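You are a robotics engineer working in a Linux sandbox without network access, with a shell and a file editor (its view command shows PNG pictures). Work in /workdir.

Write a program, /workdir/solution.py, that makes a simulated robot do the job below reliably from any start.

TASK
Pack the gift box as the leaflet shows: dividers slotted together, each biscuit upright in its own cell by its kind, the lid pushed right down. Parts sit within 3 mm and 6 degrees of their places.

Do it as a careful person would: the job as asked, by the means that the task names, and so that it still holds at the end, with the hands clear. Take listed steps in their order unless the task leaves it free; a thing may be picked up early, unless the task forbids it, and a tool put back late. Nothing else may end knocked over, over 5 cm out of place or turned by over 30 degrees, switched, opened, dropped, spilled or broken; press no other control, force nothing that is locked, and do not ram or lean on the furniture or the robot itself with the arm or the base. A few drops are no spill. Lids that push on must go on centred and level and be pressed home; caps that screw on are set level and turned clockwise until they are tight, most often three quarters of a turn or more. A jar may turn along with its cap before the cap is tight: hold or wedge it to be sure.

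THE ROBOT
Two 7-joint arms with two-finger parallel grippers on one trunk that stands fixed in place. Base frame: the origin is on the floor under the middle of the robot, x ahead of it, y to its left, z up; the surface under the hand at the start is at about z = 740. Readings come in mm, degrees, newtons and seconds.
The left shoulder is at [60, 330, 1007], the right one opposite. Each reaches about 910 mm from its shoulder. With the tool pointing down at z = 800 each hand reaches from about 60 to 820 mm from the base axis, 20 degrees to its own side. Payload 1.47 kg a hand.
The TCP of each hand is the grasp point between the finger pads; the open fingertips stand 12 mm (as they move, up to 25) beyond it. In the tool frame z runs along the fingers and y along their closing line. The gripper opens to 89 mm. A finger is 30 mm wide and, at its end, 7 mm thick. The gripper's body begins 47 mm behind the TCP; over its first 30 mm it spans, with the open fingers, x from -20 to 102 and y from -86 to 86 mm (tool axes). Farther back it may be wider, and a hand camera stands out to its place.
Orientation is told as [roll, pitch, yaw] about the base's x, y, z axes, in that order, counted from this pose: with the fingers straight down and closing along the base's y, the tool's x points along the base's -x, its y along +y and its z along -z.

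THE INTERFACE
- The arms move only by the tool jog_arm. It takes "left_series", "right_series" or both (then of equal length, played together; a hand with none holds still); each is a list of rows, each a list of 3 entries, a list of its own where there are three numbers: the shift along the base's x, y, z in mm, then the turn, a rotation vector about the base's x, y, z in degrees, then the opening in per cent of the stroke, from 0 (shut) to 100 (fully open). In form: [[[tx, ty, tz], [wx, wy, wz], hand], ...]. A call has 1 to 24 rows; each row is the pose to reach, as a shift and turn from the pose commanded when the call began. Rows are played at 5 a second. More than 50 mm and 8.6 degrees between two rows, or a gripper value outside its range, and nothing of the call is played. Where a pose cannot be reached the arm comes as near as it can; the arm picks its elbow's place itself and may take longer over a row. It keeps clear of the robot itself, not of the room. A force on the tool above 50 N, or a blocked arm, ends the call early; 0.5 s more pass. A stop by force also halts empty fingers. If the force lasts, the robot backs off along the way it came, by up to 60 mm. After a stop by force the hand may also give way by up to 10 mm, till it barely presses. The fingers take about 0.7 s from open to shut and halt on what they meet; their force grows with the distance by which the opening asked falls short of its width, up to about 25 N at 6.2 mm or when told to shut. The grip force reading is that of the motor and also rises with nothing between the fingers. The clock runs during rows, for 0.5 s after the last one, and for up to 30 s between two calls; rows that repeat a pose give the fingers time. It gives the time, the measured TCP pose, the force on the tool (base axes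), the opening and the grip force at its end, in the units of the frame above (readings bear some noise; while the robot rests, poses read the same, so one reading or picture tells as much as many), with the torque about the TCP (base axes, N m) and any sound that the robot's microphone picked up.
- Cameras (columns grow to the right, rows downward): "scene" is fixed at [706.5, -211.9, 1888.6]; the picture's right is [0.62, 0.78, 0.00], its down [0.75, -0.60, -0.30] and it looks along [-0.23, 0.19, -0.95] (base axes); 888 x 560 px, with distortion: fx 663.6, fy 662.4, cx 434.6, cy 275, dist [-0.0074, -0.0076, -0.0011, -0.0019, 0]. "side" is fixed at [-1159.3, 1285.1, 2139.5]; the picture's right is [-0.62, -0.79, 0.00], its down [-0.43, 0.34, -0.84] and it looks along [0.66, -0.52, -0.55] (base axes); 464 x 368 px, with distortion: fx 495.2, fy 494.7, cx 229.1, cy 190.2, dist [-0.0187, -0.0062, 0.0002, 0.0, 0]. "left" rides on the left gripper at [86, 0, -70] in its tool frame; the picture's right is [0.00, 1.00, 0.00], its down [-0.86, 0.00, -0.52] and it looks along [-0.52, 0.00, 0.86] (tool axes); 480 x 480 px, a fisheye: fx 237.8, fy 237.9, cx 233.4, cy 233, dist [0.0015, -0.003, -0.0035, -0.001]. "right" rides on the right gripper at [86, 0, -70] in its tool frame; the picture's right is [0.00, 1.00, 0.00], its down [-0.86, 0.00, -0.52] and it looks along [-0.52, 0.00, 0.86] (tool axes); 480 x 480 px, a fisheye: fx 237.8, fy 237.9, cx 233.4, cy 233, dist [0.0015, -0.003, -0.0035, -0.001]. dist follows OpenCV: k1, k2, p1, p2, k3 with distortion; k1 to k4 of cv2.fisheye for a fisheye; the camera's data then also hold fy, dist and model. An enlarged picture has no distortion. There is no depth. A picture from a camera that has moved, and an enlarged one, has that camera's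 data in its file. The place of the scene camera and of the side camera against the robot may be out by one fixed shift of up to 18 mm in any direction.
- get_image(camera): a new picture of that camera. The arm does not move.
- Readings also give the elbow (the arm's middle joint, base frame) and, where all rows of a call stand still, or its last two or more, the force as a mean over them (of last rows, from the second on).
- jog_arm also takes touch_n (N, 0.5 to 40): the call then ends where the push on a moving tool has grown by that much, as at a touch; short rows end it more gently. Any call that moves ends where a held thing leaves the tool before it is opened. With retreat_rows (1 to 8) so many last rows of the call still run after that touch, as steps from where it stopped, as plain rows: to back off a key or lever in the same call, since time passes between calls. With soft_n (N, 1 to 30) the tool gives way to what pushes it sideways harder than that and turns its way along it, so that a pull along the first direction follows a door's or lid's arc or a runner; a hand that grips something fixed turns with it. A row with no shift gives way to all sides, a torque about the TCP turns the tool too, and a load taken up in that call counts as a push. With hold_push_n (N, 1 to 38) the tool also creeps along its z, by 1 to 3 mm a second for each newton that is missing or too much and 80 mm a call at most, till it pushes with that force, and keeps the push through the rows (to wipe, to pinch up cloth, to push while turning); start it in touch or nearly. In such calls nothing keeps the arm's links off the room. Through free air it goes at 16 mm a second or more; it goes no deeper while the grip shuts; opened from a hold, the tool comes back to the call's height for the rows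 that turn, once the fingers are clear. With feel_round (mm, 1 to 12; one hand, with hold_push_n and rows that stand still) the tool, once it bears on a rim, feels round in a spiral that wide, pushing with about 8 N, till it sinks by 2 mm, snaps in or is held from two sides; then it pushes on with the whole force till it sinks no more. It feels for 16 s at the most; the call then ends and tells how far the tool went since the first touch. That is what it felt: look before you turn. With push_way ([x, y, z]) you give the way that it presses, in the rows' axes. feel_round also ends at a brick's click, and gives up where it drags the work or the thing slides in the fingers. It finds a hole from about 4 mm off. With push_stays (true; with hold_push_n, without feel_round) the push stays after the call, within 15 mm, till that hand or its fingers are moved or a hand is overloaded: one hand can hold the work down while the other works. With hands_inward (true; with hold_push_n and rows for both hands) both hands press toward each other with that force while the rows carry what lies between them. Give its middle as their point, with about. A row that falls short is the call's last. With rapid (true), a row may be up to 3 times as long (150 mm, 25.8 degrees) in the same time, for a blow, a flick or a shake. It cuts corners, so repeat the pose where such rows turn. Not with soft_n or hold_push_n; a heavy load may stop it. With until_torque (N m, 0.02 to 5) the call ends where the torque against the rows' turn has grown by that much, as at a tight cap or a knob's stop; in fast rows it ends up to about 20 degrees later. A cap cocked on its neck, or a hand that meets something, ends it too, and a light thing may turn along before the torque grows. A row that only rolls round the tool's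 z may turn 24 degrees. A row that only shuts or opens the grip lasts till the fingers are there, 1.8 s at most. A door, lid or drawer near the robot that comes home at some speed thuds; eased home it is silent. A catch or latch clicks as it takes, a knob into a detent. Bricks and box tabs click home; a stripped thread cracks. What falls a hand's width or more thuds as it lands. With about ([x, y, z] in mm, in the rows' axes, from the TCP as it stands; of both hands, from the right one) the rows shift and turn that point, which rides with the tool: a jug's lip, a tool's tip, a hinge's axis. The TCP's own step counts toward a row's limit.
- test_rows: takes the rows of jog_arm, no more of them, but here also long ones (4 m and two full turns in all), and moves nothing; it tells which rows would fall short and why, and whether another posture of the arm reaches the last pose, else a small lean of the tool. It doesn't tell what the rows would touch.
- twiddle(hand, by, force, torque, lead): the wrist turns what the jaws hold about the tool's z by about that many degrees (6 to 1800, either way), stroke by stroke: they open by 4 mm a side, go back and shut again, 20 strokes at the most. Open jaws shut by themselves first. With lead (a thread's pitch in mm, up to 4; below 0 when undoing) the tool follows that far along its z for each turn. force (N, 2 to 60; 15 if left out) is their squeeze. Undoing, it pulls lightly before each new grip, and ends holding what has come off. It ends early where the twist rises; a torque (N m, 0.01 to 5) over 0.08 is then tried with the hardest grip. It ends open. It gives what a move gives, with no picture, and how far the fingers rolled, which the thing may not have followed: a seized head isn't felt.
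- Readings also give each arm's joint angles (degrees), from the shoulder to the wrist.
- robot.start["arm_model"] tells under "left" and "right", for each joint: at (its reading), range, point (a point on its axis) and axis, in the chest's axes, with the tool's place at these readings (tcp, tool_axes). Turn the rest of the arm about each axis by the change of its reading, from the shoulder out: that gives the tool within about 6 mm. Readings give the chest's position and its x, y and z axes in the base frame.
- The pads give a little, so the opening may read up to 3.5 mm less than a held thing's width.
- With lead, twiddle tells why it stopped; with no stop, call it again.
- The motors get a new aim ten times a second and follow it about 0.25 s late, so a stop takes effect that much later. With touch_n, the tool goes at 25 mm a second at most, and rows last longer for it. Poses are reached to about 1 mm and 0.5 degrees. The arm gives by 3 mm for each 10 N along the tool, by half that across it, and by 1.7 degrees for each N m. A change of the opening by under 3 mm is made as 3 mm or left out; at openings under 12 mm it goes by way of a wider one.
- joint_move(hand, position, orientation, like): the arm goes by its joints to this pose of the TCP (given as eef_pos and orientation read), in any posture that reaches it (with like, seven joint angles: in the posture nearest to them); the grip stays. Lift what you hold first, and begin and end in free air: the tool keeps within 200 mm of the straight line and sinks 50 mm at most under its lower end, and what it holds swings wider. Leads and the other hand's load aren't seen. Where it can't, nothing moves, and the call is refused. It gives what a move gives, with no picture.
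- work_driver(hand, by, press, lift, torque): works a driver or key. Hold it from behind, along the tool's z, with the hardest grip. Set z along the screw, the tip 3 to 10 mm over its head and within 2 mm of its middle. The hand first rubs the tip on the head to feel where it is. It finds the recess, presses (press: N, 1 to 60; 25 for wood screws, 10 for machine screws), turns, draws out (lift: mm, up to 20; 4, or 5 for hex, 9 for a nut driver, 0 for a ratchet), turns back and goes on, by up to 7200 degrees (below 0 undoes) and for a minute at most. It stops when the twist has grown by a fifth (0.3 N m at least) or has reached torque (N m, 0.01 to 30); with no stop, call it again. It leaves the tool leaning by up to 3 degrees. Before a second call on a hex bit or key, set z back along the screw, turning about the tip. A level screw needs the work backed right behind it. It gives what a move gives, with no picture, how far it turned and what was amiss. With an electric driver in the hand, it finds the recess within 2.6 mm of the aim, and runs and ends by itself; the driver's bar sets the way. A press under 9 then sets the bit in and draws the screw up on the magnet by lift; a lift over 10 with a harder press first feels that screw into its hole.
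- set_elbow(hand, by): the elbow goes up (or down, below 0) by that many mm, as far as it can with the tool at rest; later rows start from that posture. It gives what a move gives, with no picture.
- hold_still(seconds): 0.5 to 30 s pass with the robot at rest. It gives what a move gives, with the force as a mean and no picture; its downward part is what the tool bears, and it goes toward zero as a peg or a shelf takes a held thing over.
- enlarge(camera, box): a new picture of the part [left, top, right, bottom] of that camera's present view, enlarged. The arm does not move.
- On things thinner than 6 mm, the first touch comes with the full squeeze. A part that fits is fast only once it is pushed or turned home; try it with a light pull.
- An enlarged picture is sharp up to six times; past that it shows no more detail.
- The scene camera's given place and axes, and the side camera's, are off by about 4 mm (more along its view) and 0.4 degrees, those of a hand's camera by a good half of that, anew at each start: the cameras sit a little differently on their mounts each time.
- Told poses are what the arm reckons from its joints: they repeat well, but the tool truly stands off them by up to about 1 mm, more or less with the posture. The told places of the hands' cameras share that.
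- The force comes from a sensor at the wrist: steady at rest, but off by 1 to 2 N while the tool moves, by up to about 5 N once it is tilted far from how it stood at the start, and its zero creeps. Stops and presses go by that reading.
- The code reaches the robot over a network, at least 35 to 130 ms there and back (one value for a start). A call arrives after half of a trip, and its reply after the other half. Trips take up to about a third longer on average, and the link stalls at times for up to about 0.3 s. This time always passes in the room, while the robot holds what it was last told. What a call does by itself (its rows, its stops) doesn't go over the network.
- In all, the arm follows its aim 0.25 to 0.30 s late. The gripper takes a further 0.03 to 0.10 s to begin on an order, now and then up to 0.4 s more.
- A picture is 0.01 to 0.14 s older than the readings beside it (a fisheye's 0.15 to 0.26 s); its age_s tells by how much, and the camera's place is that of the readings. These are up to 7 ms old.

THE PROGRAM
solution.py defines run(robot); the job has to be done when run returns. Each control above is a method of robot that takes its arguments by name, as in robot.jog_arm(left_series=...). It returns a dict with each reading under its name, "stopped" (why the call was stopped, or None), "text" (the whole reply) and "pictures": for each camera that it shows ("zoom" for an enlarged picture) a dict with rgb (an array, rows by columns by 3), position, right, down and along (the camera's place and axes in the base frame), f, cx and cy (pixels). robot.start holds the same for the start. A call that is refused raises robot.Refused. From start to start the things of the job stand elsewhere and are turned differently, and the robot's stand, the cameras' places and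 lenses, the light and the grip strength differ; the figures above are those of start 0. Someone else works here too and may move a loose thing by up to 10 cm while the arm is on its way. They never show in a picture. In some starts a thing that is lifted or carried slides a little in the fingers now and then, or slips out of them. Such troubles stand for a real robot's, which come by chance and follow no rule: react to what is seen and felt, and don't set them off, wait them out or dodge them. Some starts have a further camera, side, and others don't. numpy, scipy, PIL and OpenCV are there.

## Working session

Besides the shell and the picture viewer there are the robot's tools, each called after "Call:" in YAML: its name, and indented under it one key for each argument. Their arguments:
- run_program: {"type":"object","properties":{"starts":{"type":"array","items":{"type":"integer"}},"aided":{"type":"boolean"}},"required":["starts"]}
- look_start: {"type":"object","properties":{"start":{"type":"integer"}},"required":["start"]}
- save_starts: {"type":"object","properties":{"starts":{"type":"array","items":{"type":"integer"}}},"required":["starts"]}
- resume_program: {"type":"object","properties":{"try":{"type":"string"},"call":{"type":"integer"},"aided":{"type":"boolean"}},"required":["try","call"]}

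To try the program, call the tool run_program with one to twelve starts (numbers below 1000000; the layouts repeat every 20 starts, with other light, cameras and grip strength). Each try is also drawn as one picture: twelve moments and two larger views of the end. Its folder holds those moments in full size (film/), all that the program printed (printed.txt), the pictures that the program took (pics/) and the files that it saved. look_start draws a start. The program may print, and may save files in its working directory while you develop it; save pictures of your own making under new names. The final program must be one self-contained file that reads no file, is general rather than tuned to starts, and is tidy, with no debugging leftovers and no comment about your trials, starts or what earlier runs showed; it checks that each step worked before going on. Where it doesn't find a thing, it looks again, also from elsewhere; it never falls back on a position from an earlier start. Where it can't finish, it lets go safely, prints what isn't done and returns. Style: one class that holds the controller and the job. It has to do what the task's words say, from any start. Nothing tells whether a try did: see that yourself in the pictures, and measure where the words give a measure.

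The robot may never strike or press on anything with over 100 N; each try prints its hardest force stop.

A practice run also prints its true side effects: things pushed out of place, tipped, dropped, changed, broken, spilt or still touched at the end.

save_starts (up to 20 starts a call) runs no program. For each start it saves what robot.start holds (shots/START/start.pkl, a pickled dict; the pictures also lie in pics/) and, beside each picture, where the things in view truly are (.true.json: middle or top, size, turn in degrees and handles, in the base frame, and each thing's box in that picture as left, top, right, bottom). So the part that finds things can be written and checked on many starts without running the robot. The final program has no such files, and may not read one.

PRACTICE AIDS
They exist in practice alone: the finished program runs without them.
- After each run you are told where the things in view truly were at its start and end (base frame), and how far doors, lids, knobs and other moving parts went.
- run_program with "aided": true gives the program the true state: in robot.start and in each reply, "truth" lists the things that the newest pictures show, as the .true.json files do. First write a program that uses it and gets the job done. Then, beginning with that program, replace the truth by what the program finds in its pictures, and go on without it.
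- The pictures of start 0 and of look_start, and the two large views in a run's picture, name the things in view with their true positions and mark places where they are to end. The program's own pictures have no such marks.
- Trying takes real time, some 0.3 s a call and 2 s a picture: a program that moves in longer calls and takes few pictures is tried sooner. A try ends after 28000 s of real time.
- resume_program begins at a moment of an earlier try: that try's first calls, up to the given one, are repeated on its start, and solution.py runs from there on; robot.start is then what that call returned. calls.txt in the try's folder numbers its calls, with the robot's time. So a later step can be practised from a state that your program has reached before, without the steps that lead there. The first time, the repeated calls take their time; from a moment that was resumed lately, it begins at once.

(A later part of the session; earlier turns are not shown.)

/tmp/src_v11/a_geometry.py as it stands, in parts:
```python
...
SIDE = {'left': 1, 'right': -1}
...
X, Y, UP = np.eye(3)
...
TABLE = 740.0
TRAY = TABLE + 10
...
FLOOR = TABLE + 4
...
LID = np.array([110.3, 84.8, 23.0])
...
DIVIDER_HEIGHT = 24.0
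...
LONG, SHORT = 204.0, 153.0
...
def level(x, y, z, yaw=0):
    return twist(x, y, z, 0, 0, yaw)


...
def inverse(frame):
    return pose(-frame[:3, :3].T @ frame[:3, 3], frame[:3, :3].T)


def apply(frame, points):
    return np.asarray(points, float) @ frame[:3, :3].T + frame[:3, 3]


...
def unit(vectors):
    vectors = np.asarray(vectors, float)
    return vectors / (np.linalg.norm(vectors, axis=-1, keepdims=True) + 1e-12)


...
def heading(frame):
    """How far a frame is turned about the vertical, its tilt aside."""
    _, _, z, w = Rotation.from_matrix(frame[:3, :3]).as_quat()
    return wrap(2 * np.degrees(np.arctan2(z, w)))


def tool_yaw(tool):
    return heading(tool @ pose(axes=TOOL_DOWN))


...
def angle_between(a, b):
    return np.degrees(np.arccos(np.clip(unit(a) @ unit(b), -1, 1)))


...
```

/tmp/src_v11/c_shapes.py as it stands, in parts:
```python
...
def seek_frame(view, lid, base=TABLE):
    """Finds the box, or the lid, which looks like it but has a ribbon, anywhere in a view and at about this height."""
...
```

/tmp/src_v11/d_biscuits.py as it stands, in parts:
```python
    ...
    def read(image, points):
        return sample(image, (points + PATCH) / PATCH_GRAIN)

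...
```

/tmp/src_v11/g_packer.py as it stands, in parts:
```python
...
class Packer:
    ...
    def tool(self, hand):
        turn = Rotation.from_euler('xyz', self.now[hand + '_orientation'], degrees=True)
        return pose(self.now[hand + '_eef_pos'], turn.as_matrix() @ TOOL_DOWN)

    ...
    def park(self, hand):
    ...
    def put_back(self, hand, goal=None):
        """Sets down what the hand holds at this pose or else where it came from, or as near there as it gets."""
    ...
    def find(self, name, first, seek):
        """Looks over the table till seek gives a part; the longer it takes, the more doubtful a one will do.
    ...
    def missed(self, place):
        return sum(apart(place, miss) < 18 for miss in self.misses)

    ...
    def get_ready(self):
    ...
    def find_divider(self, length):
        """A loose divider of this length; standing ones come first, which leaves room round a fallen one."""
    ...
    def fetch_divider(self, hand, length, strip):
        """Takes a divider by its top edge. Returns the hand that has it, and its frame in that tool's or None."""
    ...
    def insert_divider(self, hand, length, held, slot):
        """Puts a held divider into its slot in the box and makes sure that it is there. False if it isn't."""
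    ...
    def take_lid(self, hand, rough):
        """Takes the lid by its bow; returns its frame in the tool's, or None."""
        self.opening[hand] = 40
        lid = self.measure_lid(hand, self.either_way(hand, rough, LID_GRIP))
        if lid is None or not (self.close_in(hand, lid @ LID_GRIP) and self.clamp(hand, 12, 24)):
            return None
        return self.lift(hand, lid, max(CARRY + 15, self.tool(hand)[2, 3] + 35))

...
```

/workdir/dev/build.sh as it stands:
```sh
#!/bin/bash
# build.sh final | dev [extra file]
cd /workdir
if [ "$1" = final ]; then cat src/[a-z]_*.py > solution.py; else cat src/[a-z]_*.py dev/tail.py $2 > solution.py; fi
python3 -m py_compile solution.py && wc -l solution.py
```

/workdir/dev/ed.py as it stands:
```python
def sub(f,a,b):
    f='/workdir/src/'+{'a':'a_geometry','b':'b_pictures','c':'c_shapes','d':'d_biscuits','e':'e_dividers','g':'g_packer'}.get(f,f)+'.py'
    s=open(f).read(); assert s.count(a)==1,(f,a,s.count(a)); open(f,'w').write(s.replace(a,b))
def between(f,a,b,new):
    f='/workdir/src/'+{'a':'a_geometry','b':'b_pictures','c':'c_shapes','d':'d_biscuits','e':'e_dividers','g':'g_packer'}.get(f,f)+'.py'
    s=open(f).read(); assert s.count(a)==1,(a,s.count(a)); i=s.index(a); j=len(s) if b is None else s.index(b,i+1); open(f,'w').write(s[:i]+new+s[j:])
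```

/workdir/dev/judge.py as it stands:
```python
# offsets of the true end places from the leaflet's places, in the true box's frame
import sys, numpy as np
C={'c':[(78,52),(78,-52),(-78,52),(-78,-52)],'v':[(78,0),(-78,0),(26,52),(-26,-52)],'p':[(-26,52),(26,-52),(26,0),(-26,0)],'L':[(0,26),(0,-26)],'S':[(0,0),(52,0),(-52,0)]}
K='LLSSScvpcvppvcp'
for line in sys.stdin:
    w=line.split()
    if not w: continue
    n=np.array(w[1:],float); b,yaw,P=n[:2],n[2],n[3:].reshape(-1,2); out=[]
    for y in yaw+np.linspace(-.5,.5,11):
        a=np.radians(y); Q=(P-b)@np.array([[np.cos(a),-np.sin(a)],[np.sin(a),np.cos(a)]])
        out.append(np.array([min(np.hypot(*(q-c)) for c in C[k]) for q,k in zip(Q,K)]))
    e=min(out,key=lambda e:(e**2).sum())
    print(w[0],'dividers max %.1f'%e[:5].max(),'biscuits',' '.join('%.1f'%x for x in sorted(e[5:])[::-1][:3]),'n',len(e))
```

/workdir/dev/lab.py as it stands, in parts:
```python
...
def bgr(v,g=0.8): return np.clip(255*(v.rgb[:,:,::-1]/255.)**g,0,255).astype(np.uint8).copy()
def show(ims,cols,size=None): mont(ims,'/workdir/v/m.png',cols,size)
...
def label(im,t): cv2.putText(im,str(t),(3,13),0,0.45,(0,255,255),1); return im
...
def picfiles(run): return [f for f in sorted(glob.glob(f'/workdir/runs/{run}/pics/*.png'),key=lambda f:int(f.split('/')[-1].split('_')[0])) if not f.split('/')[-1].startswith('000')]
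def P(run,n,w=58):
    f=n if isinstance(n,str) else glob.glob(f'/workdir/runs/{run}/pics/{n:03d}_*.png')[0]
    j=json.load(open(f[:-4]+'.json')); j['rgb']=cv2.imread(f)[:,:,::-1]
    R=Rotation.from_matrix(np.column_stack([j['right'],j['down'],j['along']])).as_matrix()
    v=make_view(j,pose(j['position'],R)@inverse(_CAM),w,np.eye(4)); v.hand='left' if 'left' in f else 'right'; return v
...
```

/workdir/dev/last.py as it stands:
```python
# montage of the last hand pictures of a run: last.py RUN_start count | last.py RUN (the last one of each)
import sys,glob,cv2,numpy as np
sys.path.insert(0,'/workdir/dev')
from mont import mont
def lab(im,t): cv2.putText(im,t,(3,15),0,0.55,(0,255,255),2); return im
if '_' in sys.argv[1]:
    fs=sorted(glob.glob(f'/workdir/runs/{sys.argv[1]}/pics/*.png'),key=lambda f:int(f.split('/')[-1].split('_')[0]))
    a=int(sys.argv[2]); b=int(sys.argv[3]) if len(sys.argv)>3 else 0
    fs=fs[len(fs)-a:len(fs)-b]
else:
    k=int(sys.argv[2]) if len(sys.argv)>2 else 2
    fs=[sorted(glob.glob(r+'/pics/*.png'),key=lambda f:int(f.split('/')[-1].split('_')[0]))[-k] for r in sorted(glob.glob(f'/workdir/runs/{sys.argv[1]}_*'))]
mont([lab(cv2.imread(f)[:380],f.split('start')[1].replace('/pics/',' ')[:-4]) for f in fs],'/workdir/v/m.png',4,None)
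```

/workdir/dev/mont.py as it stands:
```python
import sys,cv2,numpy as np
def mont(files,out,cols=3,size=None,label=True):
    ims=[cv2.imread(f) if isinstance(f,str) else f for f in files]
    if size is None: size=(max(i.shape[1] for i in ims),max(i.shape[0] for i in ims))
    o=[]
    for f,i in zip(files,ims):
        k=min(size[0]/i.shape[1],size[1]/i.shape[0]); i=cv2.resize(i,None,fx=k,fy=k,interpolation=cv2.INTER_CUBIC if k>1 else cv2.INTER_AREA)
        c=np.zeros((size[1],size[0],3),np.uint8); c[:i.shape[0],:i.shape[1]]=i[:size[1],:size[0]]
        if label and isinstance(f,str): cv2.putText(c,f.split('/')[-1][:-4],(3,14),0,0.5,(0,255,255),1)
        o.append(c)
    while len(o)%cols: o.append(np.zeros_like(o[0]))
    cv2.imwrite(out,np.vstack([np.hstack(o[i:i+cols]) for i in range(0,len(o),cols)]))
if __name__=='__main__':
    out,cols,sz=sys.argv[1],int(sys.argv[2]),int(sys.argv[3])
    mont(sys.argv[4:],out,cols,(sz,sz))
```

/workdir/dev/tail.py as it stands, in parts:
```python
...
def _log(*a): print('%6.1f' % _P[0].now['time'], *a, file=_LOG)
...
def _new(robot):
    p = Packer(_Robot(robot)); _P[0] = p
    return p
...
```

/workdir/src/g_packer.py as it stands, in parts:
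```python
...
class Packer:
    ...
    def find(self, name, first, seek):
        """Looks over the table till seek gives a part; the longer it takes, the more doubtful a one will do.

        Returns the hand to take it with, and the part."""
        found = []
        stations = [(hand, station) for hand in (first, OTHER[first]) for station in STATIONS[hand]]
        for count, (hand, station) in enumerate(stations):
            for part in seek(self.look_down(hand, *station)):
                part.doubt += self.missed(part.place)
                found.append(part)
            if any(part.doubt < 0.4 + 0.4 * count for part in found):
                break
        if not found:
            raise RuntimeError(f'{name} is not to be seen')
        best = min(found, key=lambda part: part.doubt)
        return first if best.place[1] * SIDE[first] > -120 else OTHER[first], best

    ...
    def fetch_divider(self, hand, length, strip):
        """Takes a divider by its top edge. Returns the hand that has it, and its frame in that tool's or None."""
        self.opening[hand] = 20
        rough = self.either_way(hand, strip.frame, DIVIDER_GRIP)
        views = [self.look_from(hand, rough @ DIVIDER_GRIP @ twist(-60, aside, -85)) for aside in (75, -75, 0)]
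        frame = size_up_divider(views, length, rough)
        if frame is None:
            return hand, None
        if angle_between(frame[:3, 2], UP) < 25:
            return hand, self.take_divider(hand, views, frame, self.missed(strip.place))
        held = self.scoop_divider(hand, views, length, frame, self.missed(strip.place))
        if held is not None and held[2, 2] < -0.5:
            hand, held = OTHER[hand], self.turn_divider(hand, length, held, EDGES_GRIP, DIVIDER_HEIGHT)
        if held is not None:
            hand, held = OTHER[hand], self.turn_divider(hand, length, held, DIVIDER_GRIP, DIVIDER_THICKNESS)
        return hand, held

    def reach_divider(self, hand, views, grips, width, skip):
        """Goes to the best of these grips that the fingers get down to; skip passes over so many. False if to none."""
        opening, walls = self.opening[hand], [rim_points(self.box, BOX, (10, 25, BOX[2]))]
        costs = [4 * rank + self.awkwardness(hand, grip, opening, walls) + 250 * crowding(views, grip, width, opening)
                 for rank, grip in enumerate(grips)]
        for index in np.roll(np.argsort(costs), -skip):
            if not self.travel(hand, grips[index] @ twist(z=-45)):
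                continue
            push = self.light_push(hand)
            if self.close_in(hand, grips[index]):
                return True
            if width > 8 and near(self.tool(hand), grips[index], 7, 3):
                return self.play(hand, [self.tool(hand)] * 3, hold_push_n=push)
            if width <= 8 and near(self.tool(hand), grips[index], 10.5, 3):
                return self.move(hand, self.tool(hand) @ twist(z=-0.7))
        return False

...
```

View /workdir/runs/041_start345/film.png

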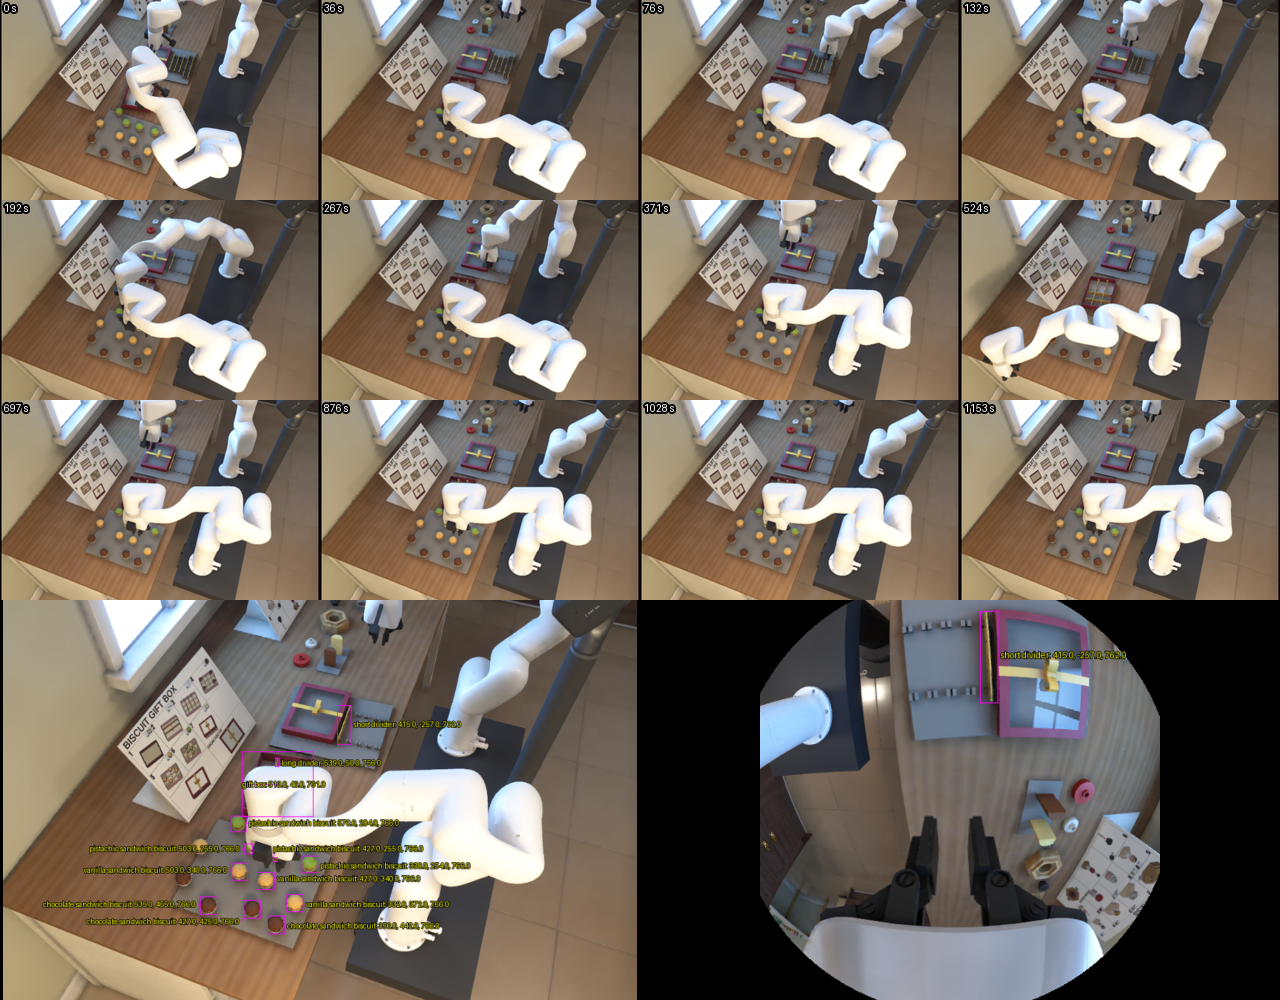

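```bash
cd /workdir; python3 - <<'E'
import sys; exec(open('/workdir/dev/lab.py').read())
run='041_start345'
fs=picfiles(run)
for f in fs[8:38]:
    v=P(run,f,20); n=int(f.split('/')[-1].split('_')[0])
    print(n,v.hand,v.tool[:3,3].round(0),round(tool_yaw(v.tool)),end=' | ')
print()
for f in fs[8:50]:
    v=P(run,f,20); n=int(f.split('/')[-1].split('_')[0])
    if v.tool[2,3]>1000 and v.hand=='right':
        l=seek_frame(v,True,TRAY); print(n, None if l is None else (l[:3,3].round(1),round(heading(l),1)))
ims=[label(bgr(P(run,n,20))[0:400,40:440],n) for n in (147,149,151,178,180,182)]
show(ims,3,(600,600))
E
sed -n 145,200p runs/041_start345/calls.txt | paste -sd' '
```

```text
32 right [511.  46. 962.] 175 | 35 right [512.  46. 866.] 85 | 38 right [ 420. -356. 1060.] -90 | 42 right [ 400. -317.  865.] -86 | 44 right [ 251. -330.  865.] -85 | 46 right [ 325. -323.  865.] -85 | 55 right [488.  41. 831.] -81 | 62 right [571.  24. 839.] -80 | 66 right [ 420. -356. 1061.] -90 | 69 right [ 370. -319.  866.] -85 | 71 right [ 251. -332.  864.] -86 | 73 right [ 295. -326.  865.] -85 | 82 right [539.  47. 831.] -80 | 89 right [623.  32. 838.] -80 | 93 right [ 420. -356. 1061.] -90 | 96 right [ 461. -315.  865.] -87 | 98 right [ 311. -324.  865.] -87 | 100 right [ 386. -320.  864.] -87 | 108 right [515.  44. 832.] 10 | 115 right [530. 129. 839.] 10 | 119 right [ 420. -356. 1061.] -90 | 121 right [ 432. -315.  865.] -85 | 123 right [ 282. -327.  864.] -86 | 126 right [ 357. -321.  865.] -85 | 134 right [505.  97. 831.] 10 | 141 right [522. 181. 839.] 10 | 144 right [ 420. -357. 1062.] -90 | 147 right [ 492. -313.  865.] -87 | 149 right [ 342. -323.  864.] -87 | 151 right [ 417. -318.  865.] -87 | 
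38 (array([ 532. , -250.8,  748. ]), np.float64(93.9))
66 (array([ 532.3, -250.2,  748.1]), np.float64(93.9))
93 (array([ 531.9, -250.2,  748. ]), np.float64(93.9))
119 (array([ 532.3, -250.3,  748.5]), np.float64(94.0))
144 (array([ 532.8, -249.7,  748.2]), np.float64(93.9))
169 (array([ 510.2, -279.1,  749.2]), np.float64(93.7))
172 (array([ 510.1, -279.1,  749.4]), np.float64(93.7))
174 (array([ 509.6, -278.2,  751.5]), np.float64(93.7))
200 (array([ 510.8, -279.2,  749. ]), np.float64(93.7))
202 (array([ 510.4, -278.9,  749.8]), np.float64(93.8))
206 (array([ 509.8, -278.5,  751.1]), np.float64(93.8))
208 (array([ 509. , -278.1,  747.9]), np.float64(93.7))
145 246.7 s joint_move 146 253.3 s jog_arm 147 253.4 s get_image 148 255.1 s jog_arm 149 255.2 s get_image 150 256.5 s jog_arm 151 256.6 s get_image 152 258.7 s jog_arm 153 259.8 s jog_arm 154 261.4 s jog_arm 155 262.7 s jog_arm 156 263.9 s jog_arm 157 265.0 s jog_arm 158 266.6 s jog_arm 159 267.9 s jog_arm 160 269.3 s jog_arm 161 270.3 s jog_arm 162 272.0 s jog_arm 163 273.2 s jog_arm 164 275.9 s jog_arm 165 276.0 s get_image 166 281.8 s jog_arm 167 281.9 s get_image 168 288.6 s jog_arm 169 288.7 s get_image 170 290.0 s joint_move 171 296.6 s jog_arm 172 296.7 s get_image 173 303.4 s jog_arm 174 303.5 s get_image 175 305.1 s joint_move 176 311.4 s jog_arm 177 311.5 s get_image 178 313.0 s joint_move 179 318.5 s jog_arm 180 320.3 s jog_arm 181 320.4 s get_image 182 322.3 s joint_move 183 327.2 s jog_arm 184 329.2 s jog_arm 185 329.4 s get_image 186 331.1 s jog_arm 187 331.2 s get_image 188 332.5 s jog_arm 189 332.6 s get_image 190 335.0 s jog_arm 191 336.1 s jog_arm 192 337.8 s jog_arm 193 339.1 s jog_arm 194 340.5 s jog_arm 195 341.5 s jog_arm 196 343.2 s jog_arm 197 344.4 s jog_arm 198 345.7 s jog_arm 199 346.7 s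 jog_arm 200 348.6 s jog_arm
```

View /workdir/v/m.png

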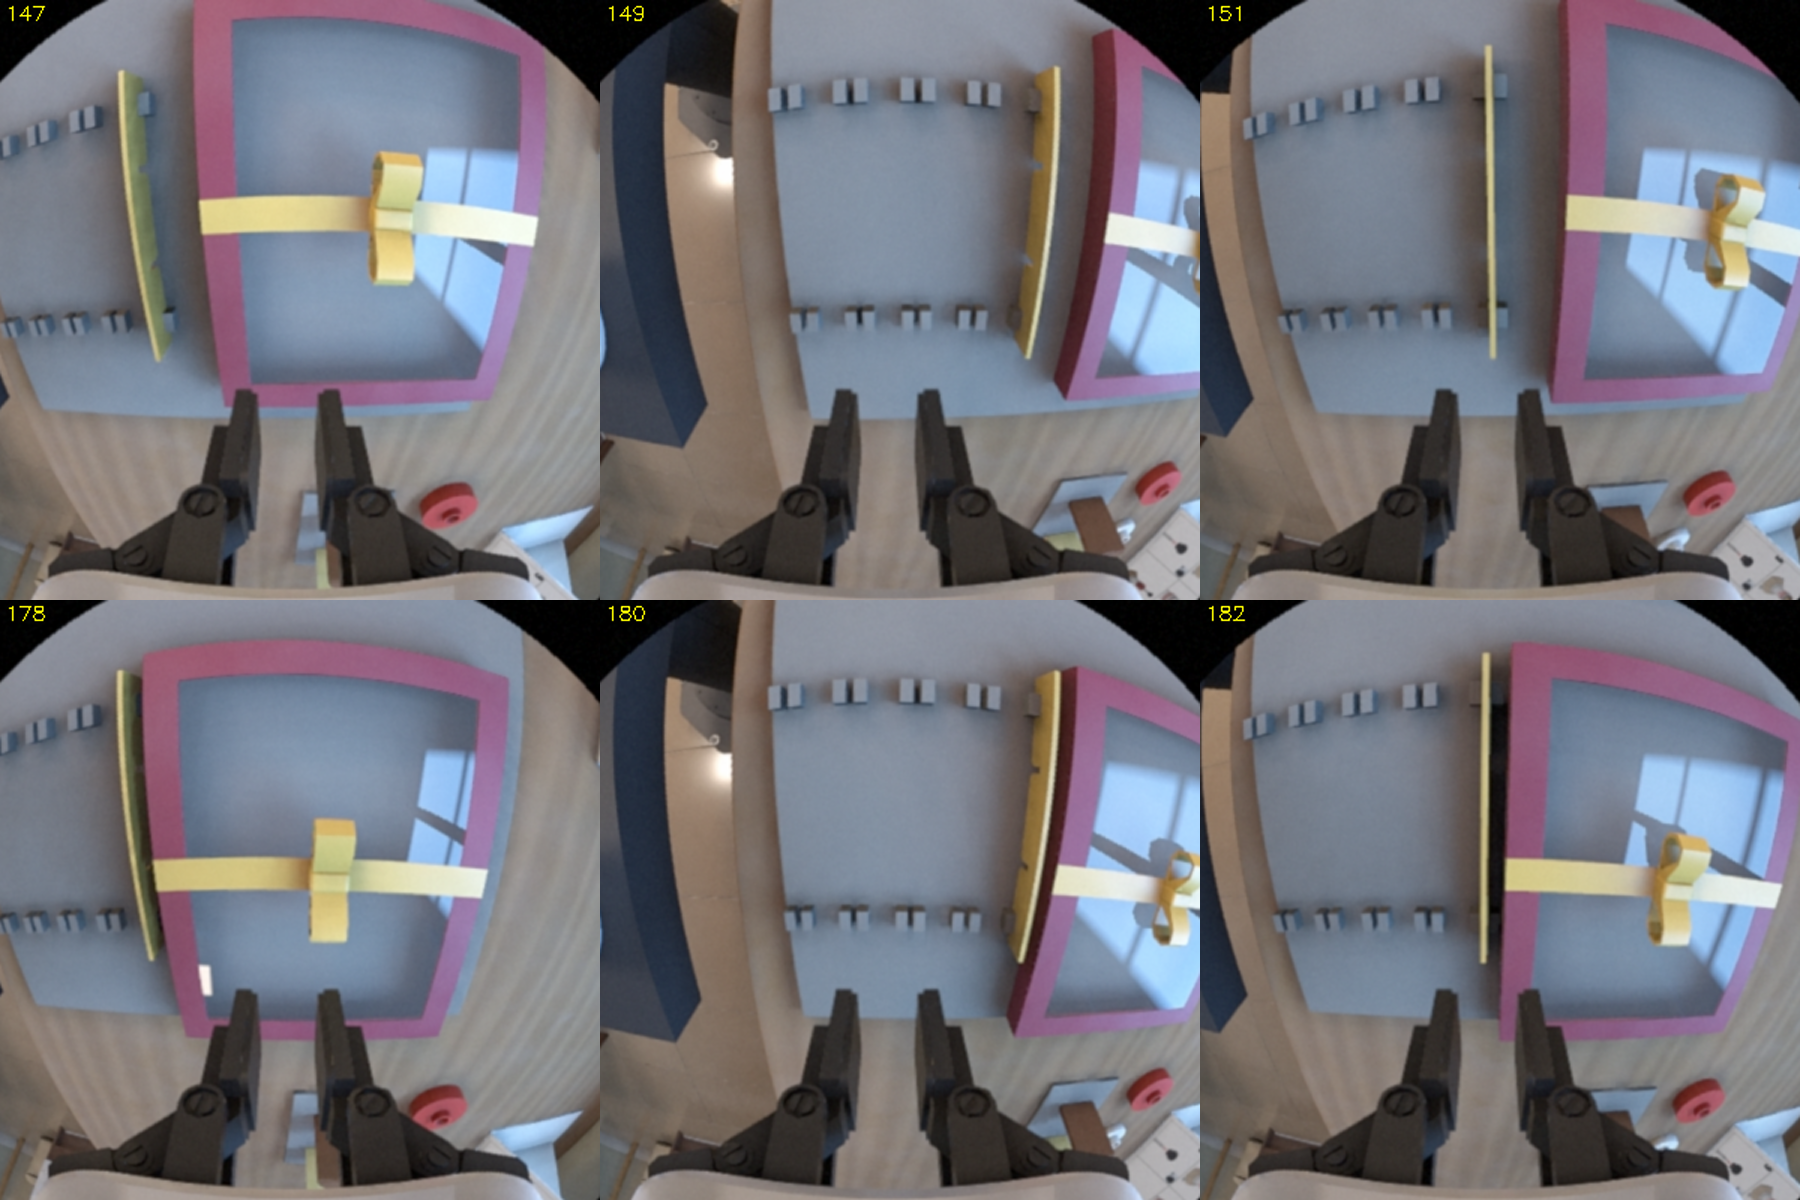

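```bash
cd /workdir; cat > /tmp/e2.py <<'E'
exec(open('/workdir/dev/ed.py').read())
sub('g','''                part.doubt += self.missed(part.place)
''','''                part.doubt += self.missed(part.place) * (0.5 + part.doubt)
''')
sub('g','''        if frame is None:
            return hand, None
        if angle_between(frame[:3, 2], UP) < 25:
''','''        if frame is None:
            return hand, None
        if self.shift_lid(hand, frame):
            return self.fetch_divider(hand, length, strip)
        if angle_between(frame[:3, 2], UP) < 25:
''')
sub('g','''    def reach_divider(self''','''    def shift_lid(self, hand, divider):
        """Sets the loose lid farther off if it leaves the fingers no room beside a divider; False if there is no need."""
        if self.lid is None:
            return False
        place = apply(inverse(self.lid), divider[:3, 3])[:2]
        gap = self.lid[:3, :2] @ (np.clip(place, -LID[:2], LID[:2]) - place)
        lack = 22 + 12 * abs(divider[2, 1]) - np.linalg.norm(gap)
        if lack < 0 or not gap.any():
            return False
        shift = level(*unit(gap) * (lack + 7))
        if self.take_lid(hand, self.lid) is not None:
            self.put_back(hand, shift @ self.source)
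        self.lid = shift @ self.lid
        return True

    def reach_divider(self''')
E
python3 /tmp/e2.py
cat > dev/p_lid.py <<'E'
import random as _rnd
def run(robot):
    p = _new(robot); R = _rnd.SystemRandom()
    p.get_ready()
    for k in range(2):
        hand, lid = p.find('the lid', 'right', p.seek_lid)
        ds = [t for t in p.robot.pic['truth'] if t['name'].startswith('short')]
        t = max([t for t in ds if t['centre'][1] < p.box[1, 3] - 150], key=lambda t: t['centre'][0])
        held = p.take_lid(hand, lid.frame)
        if held is None: continue
        L = p.source @ held
        d = level(*t['centre'], t['yaw']); n = d[:3, 1] * np.sign(d[0, 1])
        gap = (L[:3, 3] - t['centre']) @ n - LID[1]
        want = R.choice([9.5, 10, 14, 18, 21, 24])
        if k: want = gap
        p.put_back(hand, level(*(n * (want - gap) + d[:3, 0] * R.uniform(-25, 25) * (not k))) @ p.source)
        if k: break
        hand, strip = p.find_divider(SHORT)
        strip.frame, strip.place = d, d[:3, 3]
        hand, held = p.fetch_divider(hand, SHORT, strip)
        _log('RESULT gap', want, 'taken', held is not None)
        if held is not None: p.insert_divider(hand, SHORT, held, level(0, 0, FLOOR - TABLE + DIVIDER_HEIGHT / 2, 90))
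        p.put_back(hand)
    for arm in SIDE: p.park(arm)
E
dev/build.sh dev dev/p_lid.py; python3 dev/judge.py <<'E'
341 478 105 -92.5 504 104 452 107 475 53 480 158 478 106 527 26 528 77 476 79 430 186 475 28 531 129 424 82 482 184 534 181 479 132
342 477 91 178 478 117 476 66 426 93 478 91 529 90 557 140 449 41 451 93 402 147 556 89 501 39 454 145 399 95 396 43 504 91
343 484 -54 -3 483 -80 486 -28 433 -51 536 -57 485 -54 564 -6 455 -104 510 -55 558 -111 512 -3 458 -52 506 -107 406 -49 408 3 461 -1
344 453 54 -100 478 50 427 59 462 105 453 54 443 3 490 -32 406 89 448 28 518 121 439 -21 508 70 397 38 467 132 388 -13 458 79
347 507 14 -157 517 -10 497 38 460 -6 507 14 555 35 455 -64 510 72 530 24 599 -3 435 -16 551 -23 462 53 577 45 558 92 482 4
349 573 84 -92 599 83 547 85 574 84 574 136 571 32 627 161 575 163 572 58 523 164 572 7 519 59 627 108 522 111 624 4 574 110
350 583 -2 -91 609 -2 557 -1 582 -1 584 50 582 -54 532 77 531 26 530 -26 637 75 584 77 635 23 583 24 580 -80 529 -79 582 -27
352 485 4 -7 488 30 482 -22 536 -2 434 10 486 4 568 46 453 -45 511 1 414 64 562 -6 465 59 505 -50 408 14 401 -38 459 7
355 538 -21 -110 562 -30 513 -12 520 -70 555 28 538 -21 462 -77 577 -63 529 -45 515 71 511 -94 595 -15 479 -28 565 53 559 -112 547 4
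366 506 28 -178 508 2 506 54 507 29 558 30 455 27 585 -21 584 32 532 27 583 83 429 25 533 -23 479 78 531 80 426 77 481 27
369 574 85 -91 600 85 548 86 574 86 576 137 572 33 521 9 576 162 573 59 524 163 572 7 521 61 627 109 522 113 624 6 575 111
E
python3 dev/last.py 041
```

```text
1693 solution.py
341 dividers max 1.1 biscuits 1.4 1.2 1.1 n 15
342 dividers max 1.3 biscuits 1.8 1.5 1.2 n 15
343 dividers max 1.0 biscuits 1.3 1.1 1.1 n 15
344 dividers max 0.9 biscuits 1.7 1.3 0.9 n 15
347 dividers max 0.9 biscuits 1.8 1.5 1.1 n 15
349 dividers max 1.0 biscuits 1.5 1.4 1.4 n 15
350 dividers max 1.4 biscuits 1.3 1.2 1.1 n 15
352 dividers max 1.0 biscuits 1.0 0.9 0.8 n 15
355 dividers max 0.9 biscuits 1.3 1.3 1.0 n 15
366 dividers max 1.4 biscuits 1.9 1.4 1.3 n 15
369 dividers max 1.0 biscuits 1.3 1.2 1.0 n 15
```

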